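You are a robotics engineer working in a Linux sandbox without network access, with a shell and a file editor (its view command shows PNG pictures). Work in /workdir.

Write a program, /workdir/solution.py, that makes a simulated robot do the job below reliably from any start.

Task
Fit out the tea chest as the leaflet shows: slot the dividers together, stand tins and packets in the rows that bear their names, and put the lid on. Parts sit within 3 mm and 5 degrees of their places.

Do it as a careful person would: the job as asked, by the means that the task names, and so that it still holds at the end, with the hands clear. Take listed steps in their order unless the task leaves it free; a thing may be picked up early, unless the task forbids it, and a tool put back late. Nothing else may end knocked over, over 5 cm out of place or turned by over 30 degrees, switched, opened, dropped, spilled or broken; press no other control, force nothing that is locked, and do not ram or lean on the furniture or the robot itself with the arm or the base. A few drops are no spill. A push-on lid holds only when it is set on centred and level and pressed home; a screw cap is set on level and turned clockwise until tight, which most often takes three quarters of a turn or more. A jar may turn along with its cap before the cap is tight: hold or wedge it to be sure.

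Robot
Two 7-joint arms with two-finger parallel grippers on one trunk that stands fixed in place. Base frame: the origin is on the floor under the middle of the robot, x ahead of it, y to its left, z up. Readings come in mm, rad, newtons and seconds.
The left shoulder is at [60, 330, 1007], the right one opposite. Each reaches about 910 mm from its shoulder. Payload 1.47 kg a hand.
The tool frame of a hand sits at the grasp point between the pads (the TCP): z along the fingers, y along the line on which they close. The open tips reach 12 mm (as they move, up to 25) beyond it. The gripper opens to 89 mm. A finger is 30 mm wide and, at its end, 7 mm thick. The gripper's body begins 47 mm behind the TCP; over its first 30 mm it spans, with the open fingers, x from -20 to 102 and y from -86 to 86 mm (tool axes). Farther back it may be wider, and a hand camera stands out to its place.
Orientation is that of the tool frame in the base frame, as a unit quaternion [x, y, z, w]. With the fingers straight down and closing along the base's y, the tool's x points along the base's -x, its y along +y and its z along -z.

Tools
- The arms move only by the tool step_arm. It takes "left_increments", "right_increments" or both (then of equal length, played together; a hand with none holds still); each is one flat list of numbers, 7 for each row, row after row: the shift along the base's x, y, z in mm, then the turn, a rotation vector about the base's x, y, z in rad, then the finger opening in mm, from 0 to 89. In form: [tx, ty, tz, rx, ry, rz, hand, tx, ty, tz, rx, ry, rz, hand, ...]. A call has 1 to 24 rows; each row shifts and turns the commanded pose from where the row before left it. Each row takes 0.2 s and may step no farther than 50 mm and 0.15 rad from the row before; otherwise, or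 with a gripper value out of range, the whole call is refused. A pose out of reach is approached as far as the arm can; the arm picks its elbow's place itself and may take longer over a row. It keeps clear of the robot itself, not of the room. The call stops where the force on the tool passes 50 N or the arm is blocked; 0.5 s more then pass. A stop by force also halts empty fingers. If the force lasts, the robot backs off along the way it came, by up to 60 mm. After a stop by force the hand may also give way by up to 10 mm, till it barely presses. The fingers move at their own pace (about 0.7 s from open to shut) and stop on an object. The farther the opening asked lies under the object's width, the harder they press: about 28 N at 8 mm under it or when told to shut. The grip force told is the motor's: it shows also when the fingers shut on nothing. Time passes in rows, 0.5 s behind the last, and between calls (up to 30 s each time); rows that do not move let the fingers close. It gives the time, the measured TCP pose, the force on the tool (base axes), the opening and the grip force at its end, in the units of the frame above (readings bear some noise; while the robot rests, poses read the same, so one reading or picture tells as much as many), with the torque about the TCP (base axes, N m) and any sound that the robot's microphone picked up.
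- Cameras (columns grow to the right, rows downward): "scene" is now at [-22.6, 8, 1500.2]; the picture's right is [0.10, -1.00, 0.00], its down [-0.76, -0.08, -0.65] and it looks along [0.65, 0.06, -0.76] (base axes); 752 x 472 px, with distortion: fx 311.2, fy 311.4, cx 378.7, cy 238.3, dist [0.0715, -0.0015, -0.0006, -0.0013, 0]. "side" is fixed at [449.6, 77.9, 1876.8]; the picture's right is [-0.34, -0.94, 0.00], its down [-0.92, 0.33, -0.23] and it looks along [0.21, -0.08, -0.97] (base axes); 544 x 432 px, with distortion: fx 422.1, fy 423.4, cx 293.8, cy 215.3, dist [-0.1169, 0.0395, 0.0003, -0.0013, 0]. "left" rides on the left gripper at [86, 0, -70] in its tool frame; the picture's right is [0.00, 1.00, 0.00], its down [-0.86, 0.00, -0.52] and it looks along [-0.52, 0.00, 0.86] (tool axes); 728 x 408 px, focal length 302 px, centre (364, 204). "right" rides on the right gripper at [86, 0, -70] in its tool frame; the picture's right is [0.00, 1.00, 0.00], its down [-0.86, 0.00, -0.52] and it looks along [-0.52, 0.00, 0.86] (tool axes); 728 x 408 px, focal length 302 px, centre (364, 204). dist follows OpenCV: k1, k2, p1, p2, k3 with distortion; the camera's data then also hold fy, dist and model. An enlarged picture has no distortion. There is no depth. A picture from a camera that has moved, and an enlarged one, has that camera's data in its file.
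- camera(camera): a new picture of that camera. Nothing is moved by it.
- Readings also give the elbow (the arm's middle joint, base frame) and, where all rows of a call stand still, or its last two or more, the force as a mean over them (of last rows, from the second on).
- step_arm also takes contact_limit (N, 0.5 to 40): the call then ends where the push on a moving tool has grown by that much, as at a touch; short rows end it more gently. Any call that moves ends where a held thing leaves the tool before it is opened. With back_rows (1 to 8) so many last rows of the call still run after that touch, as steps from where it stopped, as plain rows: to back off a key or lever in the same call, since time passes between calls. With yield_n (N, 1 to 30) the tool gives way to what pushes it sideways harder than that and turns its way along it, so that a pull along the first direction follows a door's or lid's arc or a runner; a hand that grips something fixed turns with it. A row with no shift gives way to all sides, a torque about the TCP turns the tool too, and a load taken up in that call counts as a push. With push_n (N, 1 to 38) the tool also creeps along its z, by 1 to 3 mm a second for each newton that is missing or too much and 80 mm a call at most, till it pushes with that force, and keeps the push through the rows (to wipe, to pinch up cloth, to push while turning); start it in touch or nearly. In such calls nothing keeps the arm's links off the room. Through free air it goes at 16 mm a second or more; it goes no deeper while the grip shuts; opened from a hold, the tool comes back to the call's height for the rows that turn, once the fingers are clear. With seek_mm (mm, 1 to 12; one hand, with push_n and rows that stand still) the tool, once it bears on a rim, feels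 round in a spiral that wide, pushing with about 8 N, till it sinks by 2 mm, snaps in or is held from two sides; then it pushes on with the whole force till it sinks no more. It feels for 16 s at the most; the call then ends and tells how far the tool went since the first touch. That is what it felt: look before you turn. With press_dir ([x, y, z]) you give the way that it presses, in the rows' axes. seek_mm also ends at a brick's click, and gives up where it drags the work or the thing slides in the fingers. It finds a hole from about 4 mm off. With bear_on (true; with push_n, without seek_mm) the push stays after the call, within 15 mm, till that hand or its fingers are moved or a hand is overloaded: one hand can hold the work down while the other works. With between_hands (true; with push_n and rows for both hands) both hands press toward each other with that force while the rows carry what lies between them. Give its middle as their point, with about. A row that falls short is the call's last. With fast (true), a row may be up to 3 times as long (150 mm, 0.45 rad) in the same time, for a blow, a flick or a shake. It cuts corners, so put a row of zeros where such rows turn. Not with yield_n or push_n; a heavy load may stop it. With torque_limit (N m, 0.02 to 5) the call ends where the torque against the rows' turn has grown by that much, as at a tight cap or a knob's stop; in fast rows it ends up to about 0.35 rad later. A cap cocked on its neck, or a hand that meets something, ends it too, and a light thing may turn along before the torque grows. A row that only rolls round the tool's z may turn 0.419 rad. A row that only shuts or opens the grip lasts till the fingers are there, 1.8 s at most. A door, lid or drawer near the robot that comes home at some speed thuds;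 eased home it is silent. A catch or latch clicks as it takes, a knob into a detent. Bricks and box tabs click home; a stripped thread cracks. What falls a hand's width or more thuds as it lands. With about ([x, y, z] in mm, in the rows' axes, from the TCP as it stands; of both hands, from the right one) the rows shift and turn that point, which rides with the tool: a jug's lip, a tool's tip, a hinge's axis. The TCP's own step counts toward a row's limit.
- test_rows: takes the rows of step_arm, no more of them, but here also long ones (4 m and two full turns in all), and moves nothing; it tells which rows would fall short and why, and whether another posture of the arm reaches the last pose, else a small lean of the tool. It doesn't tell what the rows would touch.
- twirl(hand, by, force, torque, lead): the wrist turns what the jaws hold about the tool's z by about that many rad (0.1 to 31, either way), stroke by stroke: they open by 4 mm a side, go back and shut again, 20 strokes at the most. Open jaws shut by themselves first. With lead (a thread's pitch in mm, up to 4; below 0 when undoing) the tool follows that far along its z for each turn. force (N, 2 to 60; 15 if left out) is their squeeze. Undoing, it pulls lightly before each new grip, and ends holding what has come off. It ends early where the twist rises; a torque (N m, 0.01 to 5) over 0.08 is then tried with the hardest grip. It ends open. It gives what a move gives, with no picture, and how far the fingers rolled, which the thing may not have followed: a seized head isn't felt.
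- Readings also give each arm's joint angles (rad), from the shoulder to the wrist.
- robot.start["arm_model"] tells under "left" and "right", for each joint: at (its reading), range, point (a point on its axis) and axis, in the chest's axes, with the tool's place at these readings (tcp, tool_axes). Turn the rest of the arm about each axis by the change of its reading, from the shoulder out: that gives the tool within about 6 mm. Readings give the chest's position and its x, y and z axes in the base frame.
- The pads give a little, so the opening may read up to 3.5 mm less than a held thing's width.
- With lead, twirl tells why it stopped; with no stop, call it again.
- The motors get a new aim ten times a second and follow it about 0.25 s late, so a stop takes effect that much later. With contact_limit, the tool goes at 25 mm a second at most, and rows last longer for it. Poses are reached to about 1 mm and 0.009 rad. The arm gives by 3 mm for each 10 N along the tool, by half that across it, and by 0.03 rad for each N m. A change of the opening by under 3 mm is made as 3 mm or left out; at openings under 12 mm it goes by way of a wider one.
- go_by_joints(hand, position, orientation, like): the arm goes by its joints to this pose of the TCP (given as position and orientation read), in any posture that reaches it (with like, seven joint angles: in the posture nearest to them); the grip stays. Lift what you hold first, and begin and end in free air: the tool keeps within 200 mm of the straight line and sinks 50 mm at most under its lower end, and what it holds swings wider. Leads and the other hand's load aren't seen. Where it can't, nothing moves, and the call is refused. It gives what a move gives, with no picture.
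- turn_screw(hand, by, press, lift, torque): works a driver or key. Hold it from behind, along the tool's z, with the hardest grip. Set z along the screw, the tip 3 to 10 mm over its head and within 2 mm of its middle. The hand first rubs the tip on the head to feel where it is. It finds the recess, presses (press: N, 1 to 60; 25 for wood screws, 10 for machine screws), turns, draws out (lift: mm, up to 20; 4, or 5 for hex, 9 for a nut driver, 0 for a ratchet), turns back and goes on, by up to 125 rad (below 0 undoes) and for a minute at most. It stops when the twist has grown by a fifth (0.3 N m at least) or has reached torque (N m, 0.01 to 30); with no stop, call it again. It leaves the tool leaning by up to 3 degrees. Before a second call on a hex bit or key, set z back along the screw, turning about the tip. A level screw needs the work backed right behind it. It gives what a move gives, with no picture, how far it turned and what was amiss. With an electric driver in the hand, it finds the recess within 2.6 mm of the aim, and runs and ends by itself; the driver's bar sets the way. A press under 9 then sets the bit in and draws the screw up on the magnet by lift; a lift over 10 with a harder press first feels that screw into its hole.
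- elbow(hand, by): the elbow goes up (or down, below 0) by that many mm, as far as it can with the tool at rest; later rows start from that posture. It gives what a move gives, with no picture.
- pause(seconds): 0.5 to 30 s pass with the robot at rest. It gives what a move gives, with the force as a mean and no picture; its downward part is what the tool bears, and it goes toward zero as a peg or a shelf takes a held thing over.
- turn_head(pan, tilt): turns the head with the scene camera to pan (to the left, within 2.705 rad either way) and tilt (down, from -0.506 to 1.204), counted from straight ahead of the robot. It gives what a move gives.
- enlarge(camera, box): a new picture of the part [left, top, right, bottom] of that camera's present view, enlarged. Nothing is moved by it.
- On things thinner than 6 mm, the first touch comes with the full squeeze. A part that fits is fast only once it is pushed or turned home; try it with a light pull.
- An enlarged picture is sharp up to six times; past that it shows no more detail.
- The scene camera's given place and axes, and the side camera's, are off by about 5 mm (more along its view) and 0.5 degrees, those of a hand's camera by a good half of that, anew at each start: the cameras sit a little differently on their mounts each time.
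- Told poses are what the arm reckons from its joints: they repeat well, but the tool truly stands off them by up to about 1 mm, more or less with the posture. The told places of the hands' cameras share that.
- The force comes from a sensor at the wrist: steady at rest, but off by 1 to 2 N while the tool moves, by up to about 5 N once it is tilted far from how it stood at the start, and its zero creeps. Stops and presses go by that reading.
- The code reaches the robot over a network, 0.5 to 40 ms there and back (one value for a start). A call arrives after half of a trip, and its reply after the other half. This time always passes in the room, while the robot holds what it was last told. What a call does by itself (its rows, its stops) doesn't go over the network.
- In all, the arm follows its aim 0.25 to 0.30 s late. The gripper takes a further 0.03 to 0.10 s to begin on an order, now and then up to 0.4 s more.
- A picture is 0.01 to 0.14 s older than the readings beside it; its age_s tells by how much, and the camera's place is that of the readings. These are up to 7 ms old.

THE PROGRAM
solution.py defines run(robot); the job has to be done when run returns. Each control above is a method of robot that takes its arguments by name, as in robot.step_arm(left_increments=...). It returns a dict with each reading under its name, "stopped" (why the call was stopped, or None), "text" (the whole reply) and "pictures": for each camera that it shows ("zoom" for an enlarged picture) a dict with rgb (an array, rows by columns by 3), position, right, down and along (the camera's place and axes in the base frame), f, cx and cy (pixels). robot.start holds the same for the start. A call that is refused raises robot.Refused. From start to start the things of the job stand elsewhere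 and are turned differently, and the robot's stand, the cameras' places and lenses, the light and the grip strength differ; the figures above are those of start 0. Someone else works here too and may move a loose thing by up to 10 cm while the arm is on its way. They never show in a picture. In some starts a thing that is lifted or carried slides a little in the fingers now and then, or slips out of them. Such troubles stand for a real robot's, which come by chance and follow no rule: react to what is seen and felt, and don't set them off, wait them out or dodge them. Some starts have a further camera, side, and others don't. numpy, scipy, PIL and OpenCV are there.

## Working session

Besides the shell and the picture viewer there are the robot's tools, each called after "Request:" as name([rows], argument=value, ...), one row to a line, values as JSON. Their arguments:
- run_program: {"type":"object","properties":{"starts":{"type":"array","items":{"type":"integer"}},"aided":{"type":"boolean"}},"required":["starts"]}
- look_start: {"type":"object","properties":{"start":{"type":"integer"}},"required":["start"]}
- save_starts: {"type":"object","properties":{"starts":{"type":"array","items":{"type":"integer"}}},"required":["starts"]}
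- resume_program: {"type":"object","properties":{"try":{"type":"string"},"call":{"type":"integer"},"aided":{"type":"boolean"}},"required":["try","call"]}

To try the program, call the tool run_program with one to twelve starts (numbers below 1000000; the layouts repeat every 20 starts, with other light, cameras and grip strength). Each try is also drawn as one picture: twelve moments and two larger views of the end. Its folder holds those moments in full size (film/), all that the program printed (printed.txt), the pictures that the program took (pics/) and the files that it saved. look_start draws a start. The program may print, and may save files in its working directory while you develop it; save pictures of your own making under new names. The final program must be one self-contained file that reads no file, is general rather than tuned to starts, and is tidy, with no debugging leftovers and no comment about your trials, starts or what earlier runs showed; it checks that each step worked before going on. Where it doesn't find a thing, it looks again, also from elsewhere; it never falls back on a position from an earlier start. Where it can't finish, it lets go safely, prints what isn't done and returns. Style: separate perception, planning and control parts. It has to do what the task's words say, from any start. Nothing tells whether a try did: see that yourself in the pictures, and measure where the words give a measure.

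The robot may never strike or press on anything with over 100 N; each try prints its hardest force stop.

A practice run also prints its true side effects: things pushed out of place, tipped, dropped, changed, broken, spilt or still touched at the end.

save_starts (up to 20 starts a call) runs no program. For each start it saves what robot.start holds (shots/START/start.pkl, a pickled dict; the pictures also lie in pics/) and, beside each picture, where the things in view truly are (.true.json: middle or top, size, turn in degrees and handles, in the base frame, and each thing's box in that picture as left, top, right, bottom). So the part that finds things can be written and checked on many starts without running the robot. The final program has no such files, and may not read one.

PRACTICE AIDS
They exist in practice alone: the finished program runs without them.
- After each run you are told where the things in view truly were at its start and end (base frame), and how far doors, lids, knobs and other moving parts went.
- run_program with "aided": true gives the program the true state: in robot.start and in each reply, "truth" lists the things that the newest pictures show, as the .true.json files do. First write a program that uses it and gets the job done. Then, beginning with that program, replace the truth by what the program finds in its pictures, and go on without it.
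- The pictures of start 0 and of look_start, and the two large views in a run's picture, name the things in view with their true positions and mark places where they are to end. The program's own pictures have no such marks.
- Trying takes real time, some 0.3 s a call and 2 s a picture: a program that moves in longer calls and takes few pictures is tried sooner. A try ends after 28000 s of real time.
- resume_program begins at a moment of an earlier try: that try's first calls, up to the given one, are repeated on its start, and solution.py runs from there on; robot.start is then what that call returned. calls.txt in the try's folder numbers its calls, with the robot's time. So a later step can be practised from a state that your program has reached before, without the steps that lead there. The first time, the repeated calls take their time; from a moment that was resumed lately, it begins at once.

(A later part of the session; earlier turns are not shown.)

```bash
cd /workdir && ./mk final && wc -l solution.py && awk 'length>120' solution.py | wc -l && ./ev 040_start173 | tail -60
```

```text
2432 solution.py
2432 solution.py
0
[90] DROPPED long divider row 2 of 8 [773 45 839]
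[109] FOUND long divider [788 44 740 ] yaw -90 up [-42 0] | [0 0 -0 ] yaw -90 tilt 42
[109] TROUBLE no long divider is at hand
[124] FOUND long divider [788 44 740 ] yaw -90 up [-42 0] | [0 0 -0 ] yaw -90 tilt 42
[124] TROUBLE no long divider is at hand
[139] FOUND long divider [789 44 739] yaw -90 up [-42 0] | [-0 0 0] yaw -90 tilt 42
[139] TROUBLE no long divider is at hand
[154] FOUND long divider [789 44 740 ] yaw -90 up [-42 0] | [-0 0 0 ] yaw -90 tilt 42
[154] TROUBLE no long divider is at hand
[169] FOUND long divider [788 44 740] yaw -90 up [-42 -0] | [0 0 -0] yaw -90 tilt 42
[169] TROUBLE no long divider is at hand
[184] FOUND long divider [788 44 740] yaw -90 up [-42 0] | [0 0 -0] yaw -90 tilt 42
[184] TROUBLE no long divider is at hand
[199] FOUND long divider [789 44 740 ] yaw 89 up [-42 0] | [-0 0 0 ] yaw -90 tilt 42
[199] TROUBLE no long divider is at hand
[214] FOUND long divider [788 44 740 ] yaw -90 up [-42 0] | [0 0 -0 ] yaw -90 tilt 42
[214] TROUBLE no long divider is at hand
[229] FOUND long divider [789 44 740 ] yaw -90 up [-42 0] | [0 0 0 ] yaw -90 tilt 42
[229] TROUBLE no long divider is at hand
```

```bash
cd /workdir && ls; ls -d runs/040* tries/040* 2>/dev/null; cat src/50_planning*
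```

```text
dev
ev
final_v1.py
mk
mkd
nt
pics
rs
runs
shots
sm
solution.py
src
src_bak1
src_bak2
src_bak3
src_bak4
src_bak5
src_bak6
start0
tr
v
runs/040_start171
runs/040_start172
runs/040_start173
runs/040_start174
runs/040_start175
runs/040_start176
runs/040_start177

# ======================================================================================
# Planning: places, reach, grasps and ways
# ======================================================================================

REACH = 640.0                   # the longest span from shoulder to wrist that is planned for
ELBOW_ROOM = 470.0              # how far to either side a wrist may go
HAUL = 100.0                    # the height over the table at which both hands carry a divider
DOWN = np.diag([1.0, -1.0, -1.0])


class Place:
    """Where the leaflet puts a part, in the chest's frame."""

    def __init__(self, shape, position, yaw=0.0):
        self.shape, self.local = shape, level_pose(position, yaw)
        self.attempts = 0

    def goals(self, chest):
        """The poses that fill the place, each with what it costs: words should face the front."""
        step = 180 if self.shape not in GOODS else 15 if self.shape.is_round else 90
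        return [(self.pose(chest) @ level_pose((0, 0, 0), degrees * DEG),
                 40.0 * (self.shape in GOODS and degrees != 0)) for degrees in range(0, 360, step)]

    def pose(self, chest):
        return chest.pose @ self.local

    def nearest_goal(self, chest, pose):
        return min((goal for goal, _ in self.goals(chest)), key=lambda goal: length(pose.turn_to(goal)))

    def is_open_to(self, world, thing):
        """Whether the place is meant for such a thing, and no other loose one lies in it."""
        loose = [other for other in world.besides(thing) if other.shape in KIT and not other.seated]
        return thing.shape is self.shape and clearance(self.pose(world.chest)(self.shape.core), loose, -np.inf) > 10

    def misfit(self, chest, thing):
        """How far a thing is from this place, as a share of what is allowed."""
        face_front = self.shape in GOODS and self.attempts < 3
        goal = self.pose(chest) if face_front else self.nearest_goal(chest, thing.pose)
        any_turn = self.shape.is_round and not face_front
        turned = angle(goal.z, thing.pose.z) if any_turn else length(goal.turn_to(thing.pose))
        return max(length(thing.pose.p - goal.p) / 3, turned / (5 * DEG))


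def leaflet(rows):
    """The places in the order in which they are filled."""
    middle = FLOOR + LONG.half[2]
    places = [Place(LONG, (x, 0, middle), np.pi / 2) for x in (-CELL / 2, CELL / 2)]
    places += [Place(SHORT, (0, y, middle)) for y in (-CELL, 0, CELL)]
    places += [Place(shape, (x, ROWS[rows.index(shape)], FLOOR + shape.half[2]))
               for shape in GOODS for x in (CELL, 0, -CELL)]
    return places + [Place(LID, (0, 0, LEDGE))]


def tool_axes(azimuth, lean=0.0, roll=0.0):
    """Fingers down, camera toward an azimuth; leant toward that, then rolled about it (degrees)."""
    return turn(azimuth * DEG * Z) @ turn(roll * DEG * X) @ turn(-lean * DEG * Y) @ DOWN


def bearing(side, tool):
    return heading(tool.p - SHOULDER[side])


def swing_and_azimuth(tool, near):
    """A tool's tilt as a rotation vector, and the azimuth of its camera nearest to a given one."""
    swing = unit(np.cross(-Z, tool.z)) * angle(-Z, tool.z)
    return swing, near + (heading(turn(-swing) @ tool.x) - near + np.pi) % (2 * np.pi) - np.pi


def in_reach(side, tool):
    offset = tool.p - SHOULDER[side]
    along = offset @ tool.z
    span = np.hypot(along - FLANGE, length(offset - along * tool.z) - 76)
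    if span > REACH or abs(tool.p[1] - FLANGE * tool.z[1]) > ELBOW_ROOM:
        return False
    ahead = bearing(side, tool)
    swing, azimuth = swing_and_azimuth(tool, ahead)
    return length(swing) < 56 * DEG and abs(azimuth - ahead) < 150 * DEG


def between(side, start, end, pace, azimuth=None):
    """Poses from start to end, at most a pace apart; the wrist turns within its range."""
    swing_a, azimuth_a = swing_and_azimuth(start, bearing(side, start) if azimuth is None else azimuth)
    swing_b, azimuth_b = swing_and_azimuth(end, bearing(side, end))
    turning = np.hypot(length(swing_b - swing_a), azimuth_b - azimuth_a)
    count = int(np.ceil(max(length(end.p - start.p) / pace, turning / min(0.13, pace / 100), 1e-3)))
    return [Pose(start.p + share * (end.p - start.p), turn(swing_a + share * (swing_b - swing_a))
                 @ turn((azimuth_a + share * (azimuth_b - azimuth_a)) * Z) @ DOWN)
            for share in np.arange(1, count + 1) / count]


@functools.lru_cache(maxsize=None)
def hand_points(opening):
    return np.concatenate([box_surface(box, 7 if box[1, 2] > -20 else 18)[0]
                           for box in hand_blocks(opening)])


def clearance(points, things, table):
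    """The least distance from some points to the table and these things."""
    least = points[:, 2].min() - table
    for thing in things:
        corners = thing.corners
        near = ((points > corners.min(0) - 15) & (points < corners.max(0) + 15)).all(1)
        if near.any():
            least = min(least, thing.distance(points[near]).min())
    return least


class Grasp:
    """A way to hold a thing: the tool in the thing's frame as it closes, and once it holds it."""

    def __init__(self, closing, width, gaps, cost, holding=None):
        self.closing, self.width, self.cost = closing, width, cost
        self.openings = [round(width + gap) for gap in gaps]
        self.holding = holding or closing


def tool_at(tip, axes, opening):
    return Pose(np.asarray(tip) - fingertip(opening) * axes[:, 2], axes)


@functools.lru_cache(maxsize=None)
def goods_grasps(shape):
    """Across the top, with the fingers' lowest corners above the dividers once it is in its cell."""
    width, lowest = 2 * shape.half[0], 2 * LONG.half[2] + 2.5 - shape.half[2]
    grasps = []
    for azimuth in range(-180, 180, 15 if shape.is_round else 90):
        for lean in range(-54, 55, 3):
            axes = tool_axes(azimuth, lean)
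            uphill = axes[:, 0] * np.sign(lean)
            tip = lowest * Z + 15 * uphill[2] * Z + min(abs(lean) / 3, 5) * uphill * (1, 1, 0)
            cost = abs(lean - 6) + 8 * (lean < 0) + abs(azimuth) / 6
            grasps.append(Grasp(tool_at(tip, axes, width), width, (17, 11, 6), cost))
    return grasps


@functools.lru_cache(maxsize=None)
def divider_grasps(shape):
    """A pinch at the middle of the upper edge. Rolled, it tips the divider in its holders."""
    top, thickness = shape.half[2], 2 * shape.half[1]
    grasps = []
    for azimuth, lean, roll in itertools.product((0, 180), (15, 10, 0, 25), range(-40, 41, 2)):
        axes, depth = tool_axes(azimuth, lean, roll), 12 - min(abs(roll) / 10, 3)
        facing_sign = np.sign(axes[1, 2]) or 1.0
        tipped = turn(facing_sign * min(abs(roll), 11) * DEG * X)
        foot = np.array([0, 0.6 * facing_sign * (roll != 0), -top])
        near = foot + tipped @ (0, -facing_sign * thickness / 2, 2 * top - depth)
        far = foot + tipped @ (0, facing_sign * thickness / 2, 2 * top)
        tip = near + axes[:, 1] * ((far - near) @ axes[:, 1]) / 2
        holding = tool_at((0, 0, top - depth), tool_axes(azimuth, lean), thickness)
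        cost = abs(roll) + abs(lean - 14) / 2
        grasps.append(Grasp(tool_at(tip, axes, thickness), thickness, (16, 12, 8), cost, holding))
    return grasps


@functools.lru_cache(maxsize=None)
def lid_grasps(_):
    """By the head of the knob."""
    width = 2 * KNOB[1]
    return [Grasp(tool_at((KNOB[0] - 12) * Z, tool_axes(azimuth, lean), width), width, (27,), abs(lean - 10))
            for azimuth in range(-180, 180, 30) for lean in range(-20, 31, 5)]


def grasps_of(shape):
    return (goods_grasps if shape in GOODS else divider_grasps if shape in DIVIDERS else lid_grasps)(shape)


def all_round_grasps(thing):
    """Across any two opposite faces of a tin or packet, however it lies."""
    shape = thing.shape
    sides = [turn(azimuth * DEG * Z) for azimuth in range(0, 360, 20 if shape.is_round else 90)]
    ends = [turn(side * np.pi / 2 * X) for side in (-1, 1)]
    for frame, lean in itertools.product(sides + ends, range(0, 360, 9)):
        axes, by_ends = frame @ tool_axes(0, lean), abs(frame[2, 1]) > 0.5
        width = 2 * shape.half[2 if by_ends else 0]
        rising, slant, pointing = (thing.pose.R @ axes)[2]
        for depth, uphill in ((8, 0), (-2, 0), (-10, 0), (-10, 10), (-13, 10)) if pointing < -0.55 else ():
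            # On a tin's round side the pads have to cover a part of the line where it is widest.
            if by_ends or not shape.is_round or (not uphill and (5 - depth) * abs(np.tan(lean * DEG)) < 12):
                tip = axes @ (np.copysign(uphill, rising), 0, depth)
                cost = 40 * (1 + pointing) + 60 * abs(slant) + 8 - depth + uphill / 2
                yield Grasp(tool_at(tip, axes, width), width, (17, 11, 6), cost)


@functools.lru_cache(maxsize=None)
def edge_grasps(shape):
    """Across the width of a divider that lies flat, with room for the other hand at its middle."""
    half_length, half_thickness, half_width = shape.half
    pinches = np.concatenate([grasp.holding(hand_points(22)) for grasp in divider_grasps(shape) if grasp.cost < 1])
    grasps, stations = [], (-110, -85, -52, 52, 85, 110)
    for x, face, azimuth, lean in itertools.product(stations, (-1, 1), (0, 180), range(-40, 41, 8)):
        frame = turn(face * np.pi / 2 * X)
        for roll, depth in itertools.product((0, -8, 8, -16, 16, -24, 24), (-0.9, 3, 7, 11)):
            axes = tool_axes(azimuth, lean, roll)
            corner, side = 15 * np.sign(axes[2, 0].round(3)) * axes[:, 0], half_width * abs(axes[2, 1])
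            tool = tool_at(frame @ (corner + (x, 0, side - half_thickness - depth)), frame @ axes, 2 * half_width)
            if abs(x) < half_length - 8 and 2 * side < depth + 3:
                grasps.append(Grasp(tool, 2 * half_width, (16, 10), 2 * abs(lean) + 3 * abs(roll) - 3 * depth))
    near = pinches[pinches[:, 2] < 110]
    return [grasp for grasp in grasps if block_distance(hand_blocks(44), grasp.closing.local(near)).min() > 4]


class Transfer:
    """A planned move of a thing: which arm, how it holds it, and where it takes it."""

    def __init__(self, thing, side, grasp, opening, goal, cost):
        self.thing, self.side, self.grasp, self.opening = thing, side, grasp, opening
        self.goal, self.cost = goal, cost
        self.place = None               # the place that the goal fills, if any

    @property
    def tool(self):
        return self.thing.pose @ self.grasp.closing

    @property
    def vantage(self):
        """From where the hand looks at the thing before it is taken."""
        return hover_over(self.thing, self.tool, self.opening)


class Haul(Transfer):
    """A move of a divider between both shut hands. The clamp gives their poses in its frame."""

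    def __init__(self, thing, clamp, goal):
        super().__init__(thing, "left", Grasp(clamp["left"], 0, (), 0), 60, goal, 0)
        self.clamp = clamp

    @property
    def vantage(self):
        return Pose(self.thing.pose.p + (-80, 0, 110), tool_axes(0, 35))


def hover_over(thing, tool, opening):
    """The tool raised, and drawn back as it points, till the fingers are over the thing."""
    way = unit(Z - (thing.shape in DIVIDERS) * tool.z * 3)
    lowest = tool(hand_points(opening))[:, 2].min()
    return tool + way * (thing.corners[:, 2].max() + 8 - lowest) / way[2]


def ground(world, thing):
    """How low the fingers may go at a thing, which may have fallen off the board."""
    return min(world.table, thing.lowest)


def free_opening(world, thing, side, grasp):
    """The widest opening with which the hand gets round a thing untouched, or None."""
    tool, others = thing.pose @ grasp.closing, world.besides(thing)
    fixed = [other for other in others if thing.shape in GOODS and (other.seated or other.shape is CHEST)]
    if any(clearance(tool(hand_points(round(grasp.width) + gap)), fixed, -np.inf) < 2 for gap in (0, 5)):
        return None                     # the finger tips reach farther as they close
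    for opening in grasp.openings:
        hover = hover_over(thing, tool, opening)
        poses = [tool.toward(hover, share) for share in (0, 0.5, 1)]
        if in_reach(side, hover) and all(
                clearance(pose(hand_points(opening)), others, ground(world, thing)) > 2 for pose in poses):
            return opening
    return None


def wrist_turn(side, tool):
    """How far the hand's camera is turned from the way the arm points."""
    ahead = bearing(side, tool)
    return abs(swing_and_azimuth(tool, ahead)[1] - ahead)


def plan_transfer(world, thing, grasps, goals_for, sides=tuple(SIDES)):
    """The best way to bring a thing to a goal, or None. goals_for(side, grasp) lists (pose, cost)."""
    options = []
    for grasp, side in itertools.product(grasps, sides):
        tool = thing.pose @ grasp.closing
        if in_reach(side, tool):
            cost = grasp.cost + 2 * wrist_turn(side, tool)
            cost += 20 * (side != ("right" if thing.shape in GOODS else "left"))
            cost += 15 * sum(length(tool.p - miss.p) < 8 and length(tool.turn_to(miss)) < 10 * DEG
                             for miss in world.misses)
            options += [(cost + extra, side, grasp, goal) for goal, extra in goals_for(side, grasp)]
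    openings, others = {}, world.besides(thing)
    for cost, side, grasp, goal in sorted(options, key=lambda option: option[0]):
        tool = goal @ grasp.holding
        if openings.get((side, grasp), 0) is None or not (in_reach(side, tool) and in_reach(side, tool + 60 * Z)):
            continue
        if (side, grasp) not in openings:
            openings[side, grasp] = free_opening(world, thing, side, grasp)
        opening = openings[side, grasp]
        if opening is not None and clearance(tool(hand_points(grasp.openings[-1])), others, world.table) > 1.5:
            return Transfer(thing, side, grasp, opening, goal, cost)
    return None


def plan_placing(world, things, places, sides=tuple(SIDES)):
    """The best transfer of one of these things to one of these places, or None."""
    plans = []
    for thing, place in itertools.product(things, places):
        if thing.pose.z[2] < (0.8 if thing.shape in GOODS else 0.55) or not place.is_open_to(world, thing):
            continue
        goals = [(goal, cost + 2 * length(thing.pose.turn_to(goal))) for goal, cost in place.goals(world.chest)]
        plan = plan_transfer(world, thing, grasps_of(thing.shape), lambda *_: goals, sides)
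        if plan:
            plan.place = place
            plans.append(plan)
    return min(plans, key=lambda plan: plan.cost + length(plan.thing.pose.p - plan.goal.p) / 30, default=None)


def plan_righting(world, thing):
    """Set a tin or packet on a free spot: upright, or else lying with its top toward the arm."""
    others = [other for other in world.besides(thing) if other.shape is not HOLDER]
    rooms = [(min(other.distance(home.pose.p[None])[0] for other in others), home.pose.p)
             for home in world.homes if home.shape in GOODS]
    spots = sorted(((p[0] / 20 - min(room, 70), *p[:2]) for room, p in rooms if room > 40))[:4]

    def goals_for(side, grasp):
        tool = grasp.holding
        first = Z if abs(tool.y[2]) < 0.5 else X
        for up in (sign * axis for sign in (-1, 1) for axis in (first, np.cross(tool.y, first))):
            if up[2] < -0.5 or up @ tool.z > -0.58:
                continue
            for azimuth, (spot_cost, x, y) in itertools.product(range(-120, 121, 30), spots):
                R = turn(azimuth * DEG * Z) @ axes_from(up, tool.x).T
                height = thing.shape.half[2 if up[2] > 0.5 else 0]
                goal = Pose((x, y, world.table + height), R)
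                cost = 40 * (1 + up @ tool.z) + abs(azimuth) / 15 + spot_cost / 3
                if up[2] > 0.5:
                    yield goal, cost
                elif length(goal.p - thing.pose.p) > 30:
                    yield goal, cost + 150 + 60 * angle(goal.z, (SHOULDER[side] - goal.p) * (1, 1, 0))

    return plan_transfer(world, thing, all_round_grasps(thing), goals_for)


def plan_handing_over(world, thing):
    """Take a fallen divider by its edges and hold it aslant, its top edge toward the other hand."""
    meeting = world.chest.pose.p + (-70, 0, 135)

    def goals_for(side, grasp):
        for yaw, half_turn in itertools.product((0, -25, 25), (0, np.pi)):
            goal = Pose(meeting, turn(yaw * DEG * Z) @ turn(SIDES[side] * np.pi / 4 * X) @ turn(half_turn * Z))
            yield goal, abs(yaw) / 3 + 8 * wrist_turn(side, goal @ grasp.holding)

    return plan_transfer(world, thing, edge_grasps(thing.shape), goals_for)


def clamping_pose(world, thing, side):
    """Where a shut hand stands just off its own end of a fallen divider, in that one's frame; or None."""
    out = thing.pose.x * np.copysign(1, thing.pose.x[1] * SIDES[side])
    frame = Pose(thing.pose.p + (thing.shape.half[0] + 18) * out, axes_from(np.cross(out, np.cross(Z, out)), out))
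    across = frame.local(thing.pose.p + thing.pose.z) - frame.local(thing.pose.p)
    options = itertools.product((7, 4, 1, -1), (0, -4, 4, -8, 8), (0, 6, 12), range(-40, 41, 3))
    for depth, aside, lean, roll in sorted(options, key=lambda o: abs(o[3]) / 3 + o[2] + abs(o[1]) - 2 * o[0]):
        axes = tool_axes(0, lean, roll)
        tool = frame @ tool_at(aside * across + depth * axes[:, 2], axes, 0)
        poses = [tool.toward(hover_over(thing, tool, 0), share) for share in (0, 0.5, 1)]
        if in_reach(side, tool) and in_reach(side, tool + HAUL * Z) and all(
                clearance(pose(hand_points(0)), world.besides(thing), ground(world, thing)) > 0.6 for pose in poses):
            return thing.pose.inverse() @ tool
    return None


def plan_hauling(world, thing):
    """Carry a divider between both hands on to the lid, where one hand can take it by its edges."""
    clamp = {side: clamping_pose(world, thing, side) for side in SIDES}
    lids = [lid for lid in world.of_kind(LID) if not world.astray(lid)]
    if not lids or not all(clamp.values()):
        return None
    along = np.copysign(1, thing.pose.x[1]) * Y
    level = thing.pose.turned(unit(np.cross(thing.pose.x, along)) * angle(thing.pose.x, along)).R
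    flat = axes_from(np.copysign(1, level[0, 2]) * X, along)
    spots = [lids[0].pose((x, y, LID.half[2])) for x in range(-80, 81, 20) for y in range(-110, 111, 20)]
    for R, spot in itertools.product((flat, level), sorted(spots, key=length)):
        goal = Pose(spot + (rest_height(thing.shape, R) + 1) * Z, R)
        tools = {side: goal @ tool for side, tool in clamp.items()}
        points = np.concatenate([goal(thing.shape.points), *(tool(hand_points(0)) for tool in tools.values())])
        if length(goal.p - thing.pose.p) > 50 and all(in_reach(*pair) for pair in tools.items()) and clearance(
                points + 8 * Z, world.besides(thing), world.table) > 0:
            return Haul(thing, clamp, goal)
    return None


def plan_dragging(world, thing):
    """Slide a flat divider under the tips of a shut hand, to where there is room at both its edges."""
    if abs(thing.pose.y[2]) < 0.97:
        return None
    without = world.without(thing)
    poses = [thing.pose + shift * unit(thing.pose.z * (1, 1, 0)) for shift in (-21, 21)]
    goals = [(pose, 0) for pose in poses if clearance(pose(thing.shape.core) + 3 * Z, without.things, world.table) > 0
             and plan_handing_over(without, Thing(thing.shape, pose))]
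    presses, face = [], thing.pose + thing.shape.half[1] * Z
    for azimuth, lean, roll, aside in itertools.product((-90, 0, 90), (0, 8, 16, 24), range(-24, 25, 8), (0, -6, 6)):
        axes = tool_axes(azimuth, lean, roll)
        corner = -axes[:, :2] @ ((15, 7) * np.sign(axes[2, :2].round(3)))
        tool = tool_at(face(aside * Z) - corner, axes, 0)
        presses.append(Grasp(thing.pose.inverse() @ tool, 0, (0,), 2 * lean + abs(roll) + abs(aside)))
    return plan_transfer(world, thing, presses, lambda *_: goals)


def plan_rescue(world, thing):
    """A transfer after which a thing that can't go to its place at once is better placed for it."""
    if thing.shape in GOODS:
        return plan_righting(world, thing)
    if thing.shape in DIVIDERS:
        return plan_handing_over(world, thing) or plan_hauling(world, thing) or plan_dragging(world, thing)
    poses = [home.pose.turned(yaw * Z) for home in world.homes if home.shape is LID for yaw in (0, np.pi)]
    goals = [(pose, 20 * length(thing.pose.turn_to(pose))) for pose in poses
             if clearance(pose(LID.points), world.besides(thing), -np.inf) > 3]
    return plan_transfer(world, thing, lid_grasps(LID), lambda *_: goals)


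def plan_making_room(world, thing):
    """Set aside a tin or packet in the chest that alone keeps the hand from a fallen thing."""
    for other in [t for t in world.besides(thing) if t.shape in GOODS and world.in_chest(t)]:
        if length(other.pose.p - thing.pose.p) < 2 * CELL and plan_rescue(world.without(other), thing):
            return plan_righting(world, other)
    return None


def way_over(side, start, end, points, things, table, margin):
    """Corners of a way up, across and down that keeps points of the tool frame clear.

    A long way also passes over any tin or packet that has been moved since it was seen.
    """
    lowest = min(start.p[2], end.p[2])
    if length((end.p - start.p)[:2]) > 40:
        table += max(2 * shape.half[2] for shape in GOODS) - 3
    for height in np.arange(lowest, lowest + 240, 4):
        corners = [pose + max(height - pose.p[2], 0) * Z for pose in (start, end)]
        poses = [corners[0], *between(side, *corners, 14)[:-1]]
        if all(clearance(pose(points), things, table) > margin for pose in poses):
            break
    return [*corners, end]
```

```bash
cd /workdir && cat src/80_job*
```

```text
# ======================================================================================
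# The job
# ======================================================================================

# The share of the allowed error up to which a part is left be, by the attempts at its place.
GOOD_ENOUGH = (0.65, 0.72, 0.8, 0.9, 1.0)
MOST_STEPS = 100
MOST_TROUBLES = 10              # in a row
MOST_DETOURS = 6                # before things that stand ready go ahead of fallen ones


class Job:
    def __init__(self, robot):
        self.rig = Rig(robot)
        self.lookout = Lookout(self.rig)
        self.world = self.hands = None
        self.places = []
        self.detours = 0                # how often a thing was set down on its way
        self.in_doubt = []              # the things at which a step has not come to its end

    def occupant(self, place):
        allowed = GOOD_ENOUGH[min(place.attempts, len(GOOD_ENOUGH) - 1)]
        return next((thing for thing in self.world.of_kind(place.shape)
                     if not thing.held and place.misfit(self.world.chest, thing) < allowed), None)

    def due_places(self):
        """The open places of the leaflet's first unfinished step."""
        places = [place for place in self.places if not self.occupant(place)]
        return [place for place in places
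                if place.shape is places[0].shape or {place.shape, places[0].shape} <= set(GOODS)]

    def loose_things(self):
        """The things that the due places are waiting for."""
        placed, wanted = [self.occupant(place) for place in self.places], [p.shape for p in self.due_places()]
        return [thing for thing in self.world.things if thing.shape in wanted and thing not in placed]

    def note_seated(self):
        for place in self.places:
            thing = self.occupant(place)
            if thing and thing.shape in DIVIDERS:
                thing.pose, thing.seated = place.nearest_goal(self.world.chest, thing.pose), True

    def begin(self):
        for arm in self.rig.arms.values():
            arm.swing(arm.home)
        self.lookout.begin()
        self.world, self.hands = self.lookout.world, Hands(self.rig, self.lookout)
        self.places = leaflet(self.world.rows)
        self.lookout.survey(first=True)
        self.world.note_layout()

    def clear_hands(self):
        """Empty the hands and take them out of the way. Dividers can't go back into their holders."""
        for arm in sorted(self.rig.arms.values(), key=lambda arm: bool(arm.load)):
            if arm.load:
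                origin, arm.origin = arm.origin, None
                self.hands.put_down(arm, None if arm.load.shape in DIVIDERS else origin)
            self.hands.park(arm)

    def step_back(self):
        self.clear_hands()
        while self.in_doubt:
            self.world.forget(self.in_doubt.pop())
        self.lookout.survey()

    def transfers(self):
        """Plans, or None for each that fails: first for what lies in the chest or on other things.

        The rest goes in the leaflet's order, but a fallen thing that is hemmed in waits for more room.
        """
        world, places = self.world, self.due_places()
        loose = sorted(self.loose_things(), key=lambda thing: -thing.pose.p[2])
        ready = [thing for thing in loose if not world.astray(thing)]
        urgent = [thing for thing in loose if world.in_chest(thing) or thing.pose.p[2] > world.table + 34]
        waiting = [thing for thing in ready if not any(place.is_open_to(world, thing) for place in places)]
        rest = [thing for thing in loose if thing not in urgent + waiting]

        def plan_for(thing):
            if thing.shape is LID:
                return plan_rescue(world, thing) or plan_placing(world, [thing], places)
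            return plan_placing(world, [thing], places) or plan_rescue(world, thing)

        yield from map(plan_for, urgent)
        yield from (plan_making_room(world, thing) for thing in urgent if self.detours < 2 * MOST_DETOURS)
        for shape, own in itertools.groupby(places, lambda place: place.shape):
            yield from (plan_placing(world, ready, [place]) for place in own)
            if self.detours < MOST_DETOURS:
                yield from (plan_for(thing) for thing in rest if thing.shape is shape)
        yield from map(plan_for, rest)

    def next_transfer(self):
        plan = next(filter(None, self.transfers()), None)
        if not plan:
            self.in_doubt = self.loose_things()
            raise Trouble(f"no {self.due_places()[0].shape.name} is at hand")
        return plan

    def advance(self):
        """Choose a thing, make sure of it from near by, and move it."""
        for tries_left in (3, 2, 1, 0):
            plan = self.next_transfer()
            self.in_doubt, was_loose = [plan.thing], plan.thing in self.loose_things()
            fits = self.hands.approach(plan)
            if was_loose and plan.thing not in self.loose_things():
                break
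            if fits or not tries_left:
                self.world.misses.append(plan.tool)     # it counts as one till the move has worked
                self.carry_out(plan)
                self.world.misses.pop()
                break
        self.in_doubt = []

    def carry_out(self, plan):
        if not plan.grasp.width:
            (self.hands.haul if isinstance(plan, Haul) else self.hands.drag)(plan)
            self.step_back()
            return
        thing, arm = plan.thing, self.hands.take(plan)
        if thing.shape in DIVIDERS:
            self.hands.draw_out(arm)
            if not plan.place:
                plan = self.hands.hand_over(arm, plan.goal, self.due_places())
        if plan.place:
            skill = (self.hands.stand if thing.shape in GOODS else
                     self.hands.slot_in if thing.shape in DIVIDERS else self.hands.cover)
            skill(self.rig.arms[plan.side], plan.place, plan.goal)
            plan.place.attempts += 1
        else:
            self.detours += 1
            self.hands.put_down(arm, plan.goal)
            thing.pose = plan.goal
            self.lookout.look_at(arm, thing)
            self.hands.park(arm)

    def work(self):
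        """Step by step, with a look at everything after each trouble and before the lid goes on."""
        self.begin()
        surveyed, troubled, troubles = True, False, 0
        for _ in range(MOST_STEPS):
            self.note_seated()
            due = self.due_places()
            if not (due or troubled) or troubles >= MOST_TROUBLES:
                break
            try:
                if troubled or (due[0].shape is LID and not surveyed):
                    self.step_back()
                    surveyed, troubled = True, False
                else:
                    surveyed = False
                    self.advance()
                    troubles = 0
            except Trouble as trouble:
                print(f"Looking again: {trouble}.")
                troubled, troubles = True, troubles + 1
        with contextlib.suppress(Trouble):
            self.clear_hands()          # what can't go back is set down where it is by the next call
        self.clear_hands()


def run(robot):
    job = Job(robot)
    try:
        job.work()
    except Trouble as trouble:
        print(f"Stopped: {trouble}.")
    left = [place.shape.name for place in job.places if not job.occupant(place)]
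    if job.places and not left:
        print("The tea chest is fitted out.")
    else:
        print(f"Not in place: {', '.join(left) or 'any of the parts'}.")
```

```bash
cd /workdir && ls runs/040_start173 runs/040_start173/film; cat dev/t30.py; cat dev/t1.py; ./ev 040_start171 | tail -70
```

```text
runs/040_start173:
calls.txt
film
film.png
log.pkl
notes.txt
pics
printed.txt
solution.py

runs/040_start173/film:
00_0s.png
01_14s.png
02_32s.png
03_73s.png
04_89s.png
05_110s.png
06_136s.png
07_166s.png
08_245s.png
09_312s.png
10_439s.png
11_555s.png
# offline: plans for astray things at a call of a run
exec(open('/workdir/dev/t1.py').read())
np.set_printoptions(precision=0)
run,c=sys.argv[1].split(':'); log=load(run); st=None
for l in log[:int(c)+1]:
    if not isinstance(l[2],str): st=l[2].get('state',st)
W,m=restore(st)
for t in W.things:
    if t.shape in KIT and not t.seated and W.astray(t) and (t.pose.z[2]<.98 or not W.in_chest(t)):
        t0=time.time(); plan=plan_rescue(W,t); s=''
        if not plan: plan=plan_making_room(W,t); s='ROOM' if plan else 'NONE'
        print(t.shape.name,t.pose.p,t.pose.z*100,s,plan and f'{type(plan).__name__} {plan.side} c{plan.cost:.0f} w{plan.grasp.width} op{plan.opening} z{plan.tool.z*100} tip {plan.tool(hand_points(round(plan.grasp.width)))[:,2].min()-W.table:.0f} goal {plan.goal.p} {plan.goal.z*100}',f'{time.time()-t0:.0f}s',flush=True)
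import sys,time; sys.path.insert(0,'/workdir/dev')
from logs import *
import glob
exec(''.join(open(f).read() for f in sorted(glob.glob('/workdir/src/*.py'))))
np.set_printoptions(precision=2,suppress=True,linewidth=170)
def tool(st,h): return Pose(st[h+'_position'],Rotation.from_quat(st[h+'_orientation']).as_matrix())
def mkview(s,mounts):
    i,c,p,st=s
    return View(p,mounts[c],sum((arm_solids(h,tool(st,h),st[h+'_opening'],np.array(st[h+'_elbow'])) for h in SIDES),[]))
def overlay(v,things,allthings=None,scale=1,robot=False):
    im=cv2.resize(v.rgb,None,fx=scale,fy=scale,interpolation=cv2.INTER_CUBIC)
    if robot:
        m=np.isfinite(v.depth_map([]))[:v.size[1],:v.size[0]]; m=cv2.resize(m.astype(np.uint8),None,fx=scale,fy=scale)>0; im[m]=im[m]//2+np.uint8([0,0,100])
    for t in things:
        r=edge_residuals(v,t,allthings or things,1.0)
        if r is None: continue
        for u,w in zip(v.project(r[0]),r[3]): cv2.circle(im,tuple(((u*scale-.5)*16).astype(int)),12,(0,255,0) if w>0 else (255,0,255),-1,cv2.LINE_AA,4)
    return im
def pp(p): return f'{p.p} r {turn_of(p.R)/DEG}'
SHAPES={s.name:s for s in (CHEST,HOLDER,*KIT)}
def restore(state):
    mounts={'scene':Mount(6,.6),'left':Mount(3,.35),'right':Mount(3,.35)}
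    for k,g in state.get('gains',{}).items(): mounts[k].gains=np.float32(g)
    for k in mounts: mounts[k].value=state['mounts'][k]
    things=[]
    for n,p,R,h,*rest in state['things']:
        things.append(Thing(SHAPES[n],Pose(p,R))); things[-1].held=h; things[-1].seated=bool(rest and rest[0])
    W=World(things[0]); W.things=things; W.table=state.get('table',W.table); W.rows=GOODS; W.homes=[Thing(SHAPES[n],Pose(p,R)) for n,p,R in state.get('homes',[])]
    return W,mounts
[40] DROPPED long divider row 5 of 9 [671 45 835]
[59] FOUND long divider [678 40 749] yaw 90 up [-1 -0 ] | [-0 -0 0] yaw -89 tilt 0
[59] PLAN long divider [678 40 749] yaw 90 up [-1 -0 ] left cost 3 w 6 op 22 toolz [3 -25 -96] -> place [702 40 749] yaw 89 up [0 -0]
[108] FILLED long divider misfit 0.33
[108] PLAN long divider [859 40 741] yaw -90 up [0 0] left cost 35 w 6 op 18 toolz [51 -25 -81] -> place [636 40 749] yaw -90 up [0 -0]
[170] DROPPED short divider row 6 of 17 [626 169 835]
[189] FOUND short divider [610 184 771] yaw 55 up [-53 35] Z -0.13 | [-0 -1 1] yaw -125 tilt 98
[189] PLAN short divider [610 184 771] yaw 55 up [-53 35] Z -0.13 left cost -10 w 28 op 44 toolz [23 12 -96] -> rescue [598 39 862] yaw 180 up [0 -45]
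[255] FILLED short divider misfit 0.19
[255] PLAN short divider [558 345 741] yaw 89 up [0 0] left cost 7 w 6 op 22 toolz [-0 -25 -96] -> place [656 -34 748] yaw 173 up [0 -0]
[303] FILLED short divider misfit 0.18
[313] TROUBLE the short divider slipped out of the fingers
[332] FOUND lid [787 375 727] yaw -179 up [1 1] 
[332] FOUND short divider [630 345 741] yaw 89 up [0 0] | no truth near
[332] PLAN short divider [630 345 741] yaw 89 up [0 0] left cost 7 w 6 op 22 toolz [0 25 -96] -> place [670 97 749] yaw -6 up [-0 -0]
[378] FILLED short divider misfit 0.44
[378] PLAN milk tin [599 -159 751] yaw -0 up [0 0] left cost 22 w 47 op 64 toolz [10 -0 -99] -> place [739 122 759] yaw -6 up [-0 -0]
[387] DROPPED milk tin row 6 of 15 [669 -18 842]
[404] FOUND milk tin [653 2 769] yaw -165 up [-12 46] Z 0.65 | [-0 -1 -0] yaw -109 tilt 48
[404] PLAN milk tin [653 2 769] yaw -165 up [-12 46] Z 0.65 right cost 26 w 47 op 64 toolz [15 -4 -98] -> rescue [599 -159 751] yaw 100 up [0 0]
[406] PLAN milk tin [652 2 769] yaw -0 up [-12 46] Z 0.65 right cost 18 w 47 op 64 toolz [1 -23 -97] -> rescue [599 -159 751] yaw -120 up [0 0]
[420] FILLED milk tin misfit 98.63
[420] PLAN milk tin [769 -160 751] yaw 0 up [0 0] right cost 27 w 47 op 64 toolz [48 12 -86] -> place [738 123 759] yaw -6 up [-0 -0]
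[434] FILLED milk tin misfit 0.21
[491] TROUBLE the cocoa tin slipped out of the fingers
[508] FOUND cocoa tin [595 -246 753] yaw -6 up [0 0] | [0 -0 0] yaw -90 tilt 0
[508] PLAN cocoa tin [595 -246 753] yaw -6 up [0 0] right cost 1 w 47 op 53 toolz [10 -1 -99] -> place [666 64 761] yaw -6 up [-0 -0]
[510] PLAN cocoa tin [595 -246 753] yaw 0 up [0 0] right cost 1 w 47 op 53 toolz [10 0 -99] -> place [666 64 761] yaw -6 up [-0 -0]
[526] FILLED cocoa tin misfit 0.13
[553] DROPPED tea packet row 1 of 9 [691 -132 842]
[570] FOUND tea packet [696 -183 749] yaw 2 up [2 -87] Z 0.00 | [0 -1 0] yaw -92 tilt 90
[570] PLAN tea packet [768 -311 752] yaw -0 up [0 0] right cost 3 w 44 op 61 toolz [15 -0 -98] -> place [725 -8 760] yaw -6 up [-0 -0]
[587] FILLED tea packet misfit 0.42
[587] PLAN tea packet [598 -311 752] yaw 0 up [0 0] right cost 0 w 44 op 61 toolz [10 0 -99] -> place [659 -2 760 ] yaw -6 up [-0 -0]
[605] PLAN tea packet [696 -183 749] yaw 2 up [2 -87] Z 0.00 right cost 40 w 44 op 61 toolz [-1 58 -81] -> rescue [598 -235 752] yaw 90 up [0 0]
[613] DROPPED tea packet row 6 of 20 [633 -215 853]
[630] FOUND tea packet [620 -175 752] yaw 37 up [0 0] | [0 -0 0] yaw -53 tilt 0
[630] PLAN tea packet [620 -175 752] yaw 37 up [0 0] right cost 2 w 44 op 61 toolz [8 6 -99] -> place [594 5 760] yaw -6 up [-0 -0]
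[638] DROPPED tea packet row 9 of 10 [593 4 839]
[667] SURVEYED missing ['tea packet']
[667] PLAN sugar packet [683 -235 752] yaw -0 up [0 0] right cost 1 w 44 op 61 toolz [10 -0 -99] -> place [718 -74 760] yaw -6 up [-0 -0]
[681] FILLED sugar packet misfit 0.2
[681] PLAN sugar packet [598 -387 752] yaw 0 up [0 0] right cost 0 w 44 op 61 toolz [10 0 -99] -> place [652 -67 759] yaw -6 up [-0 -0]
[689] DROPPED sugar packet row 1 of 17 [606 -344 858]
[706] FOUND sugar packet [598 -345 752] yaw -0 up [0 0] | [0 -0 0] yaw -91 tilt 0
[718] FOUND tea packet [594 5 760] yaw -8 up [0 0] | [0 -0 0] yaw -98 tilt 0
[718] PLAN sugar packet [598 -345 752] yaw -0 up [0 0] right cost 0 w 44 op 61 toolz [10 -0 -99] -> place [653 -67 760] yaw -6 up [-0 -0]
[726] DROPPED sugar packet row 8 of 14 [638 -136 842]
[743] FOUND sugar packet [637 -149 752] yaw -5 up [0 0] | [0 -1 0] yaw -95 tilt 0
[743] PLAN sugar packet [637 -149 752] yaw -5 up [0 0] right cost 1 w 44 op 61 toolz [10 -0 -99] -> place [652 -67 760] yaw -6 up [-0 -0]
[759] FILLED sugar packet misfit 0.21
[759] PLAN sugar packet [768 -387 752] yaw -0 up [0 0] right cost 0 w 44 op 61 toolz [10 -0 -99] -> place [587 -60 760] yaw -6 up [-0 -0]
[765] TROUBLE the sugar packet slipped out of the fingers
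[782] FOUND sugar packet [767 -389 752] yaw -1 up [0 0] | [-0 0 0] yaw -91 tilt 0
[782] PLAN sugar packet [767 -389 752] yaw -1 up [0 0] right cost 12 w 44 op 61 toolz [30 -0 -95] -> place [587 -60 760] yaw -6 up [-0 -0]
[798] FILLED sugar packet misfit 0.23
[803] PLAN lid [787 375 727] yaw -179 up [1 1] left cost 1 w 27 op 54 toolz [14 -2 -98] -> rescue [769 352 727] yaw 180 up [0 0]
[818] FILLED lid misfit 113.22
[821] PLAN lid [771 353 727] yaw 179 up [0 0] left cost 0 w 27 op 54 toolz [17 -0 -98] -> place [663 31 742] yaw 173 up [-0 -0]
[857] FILLED lid misfit 0.0
```

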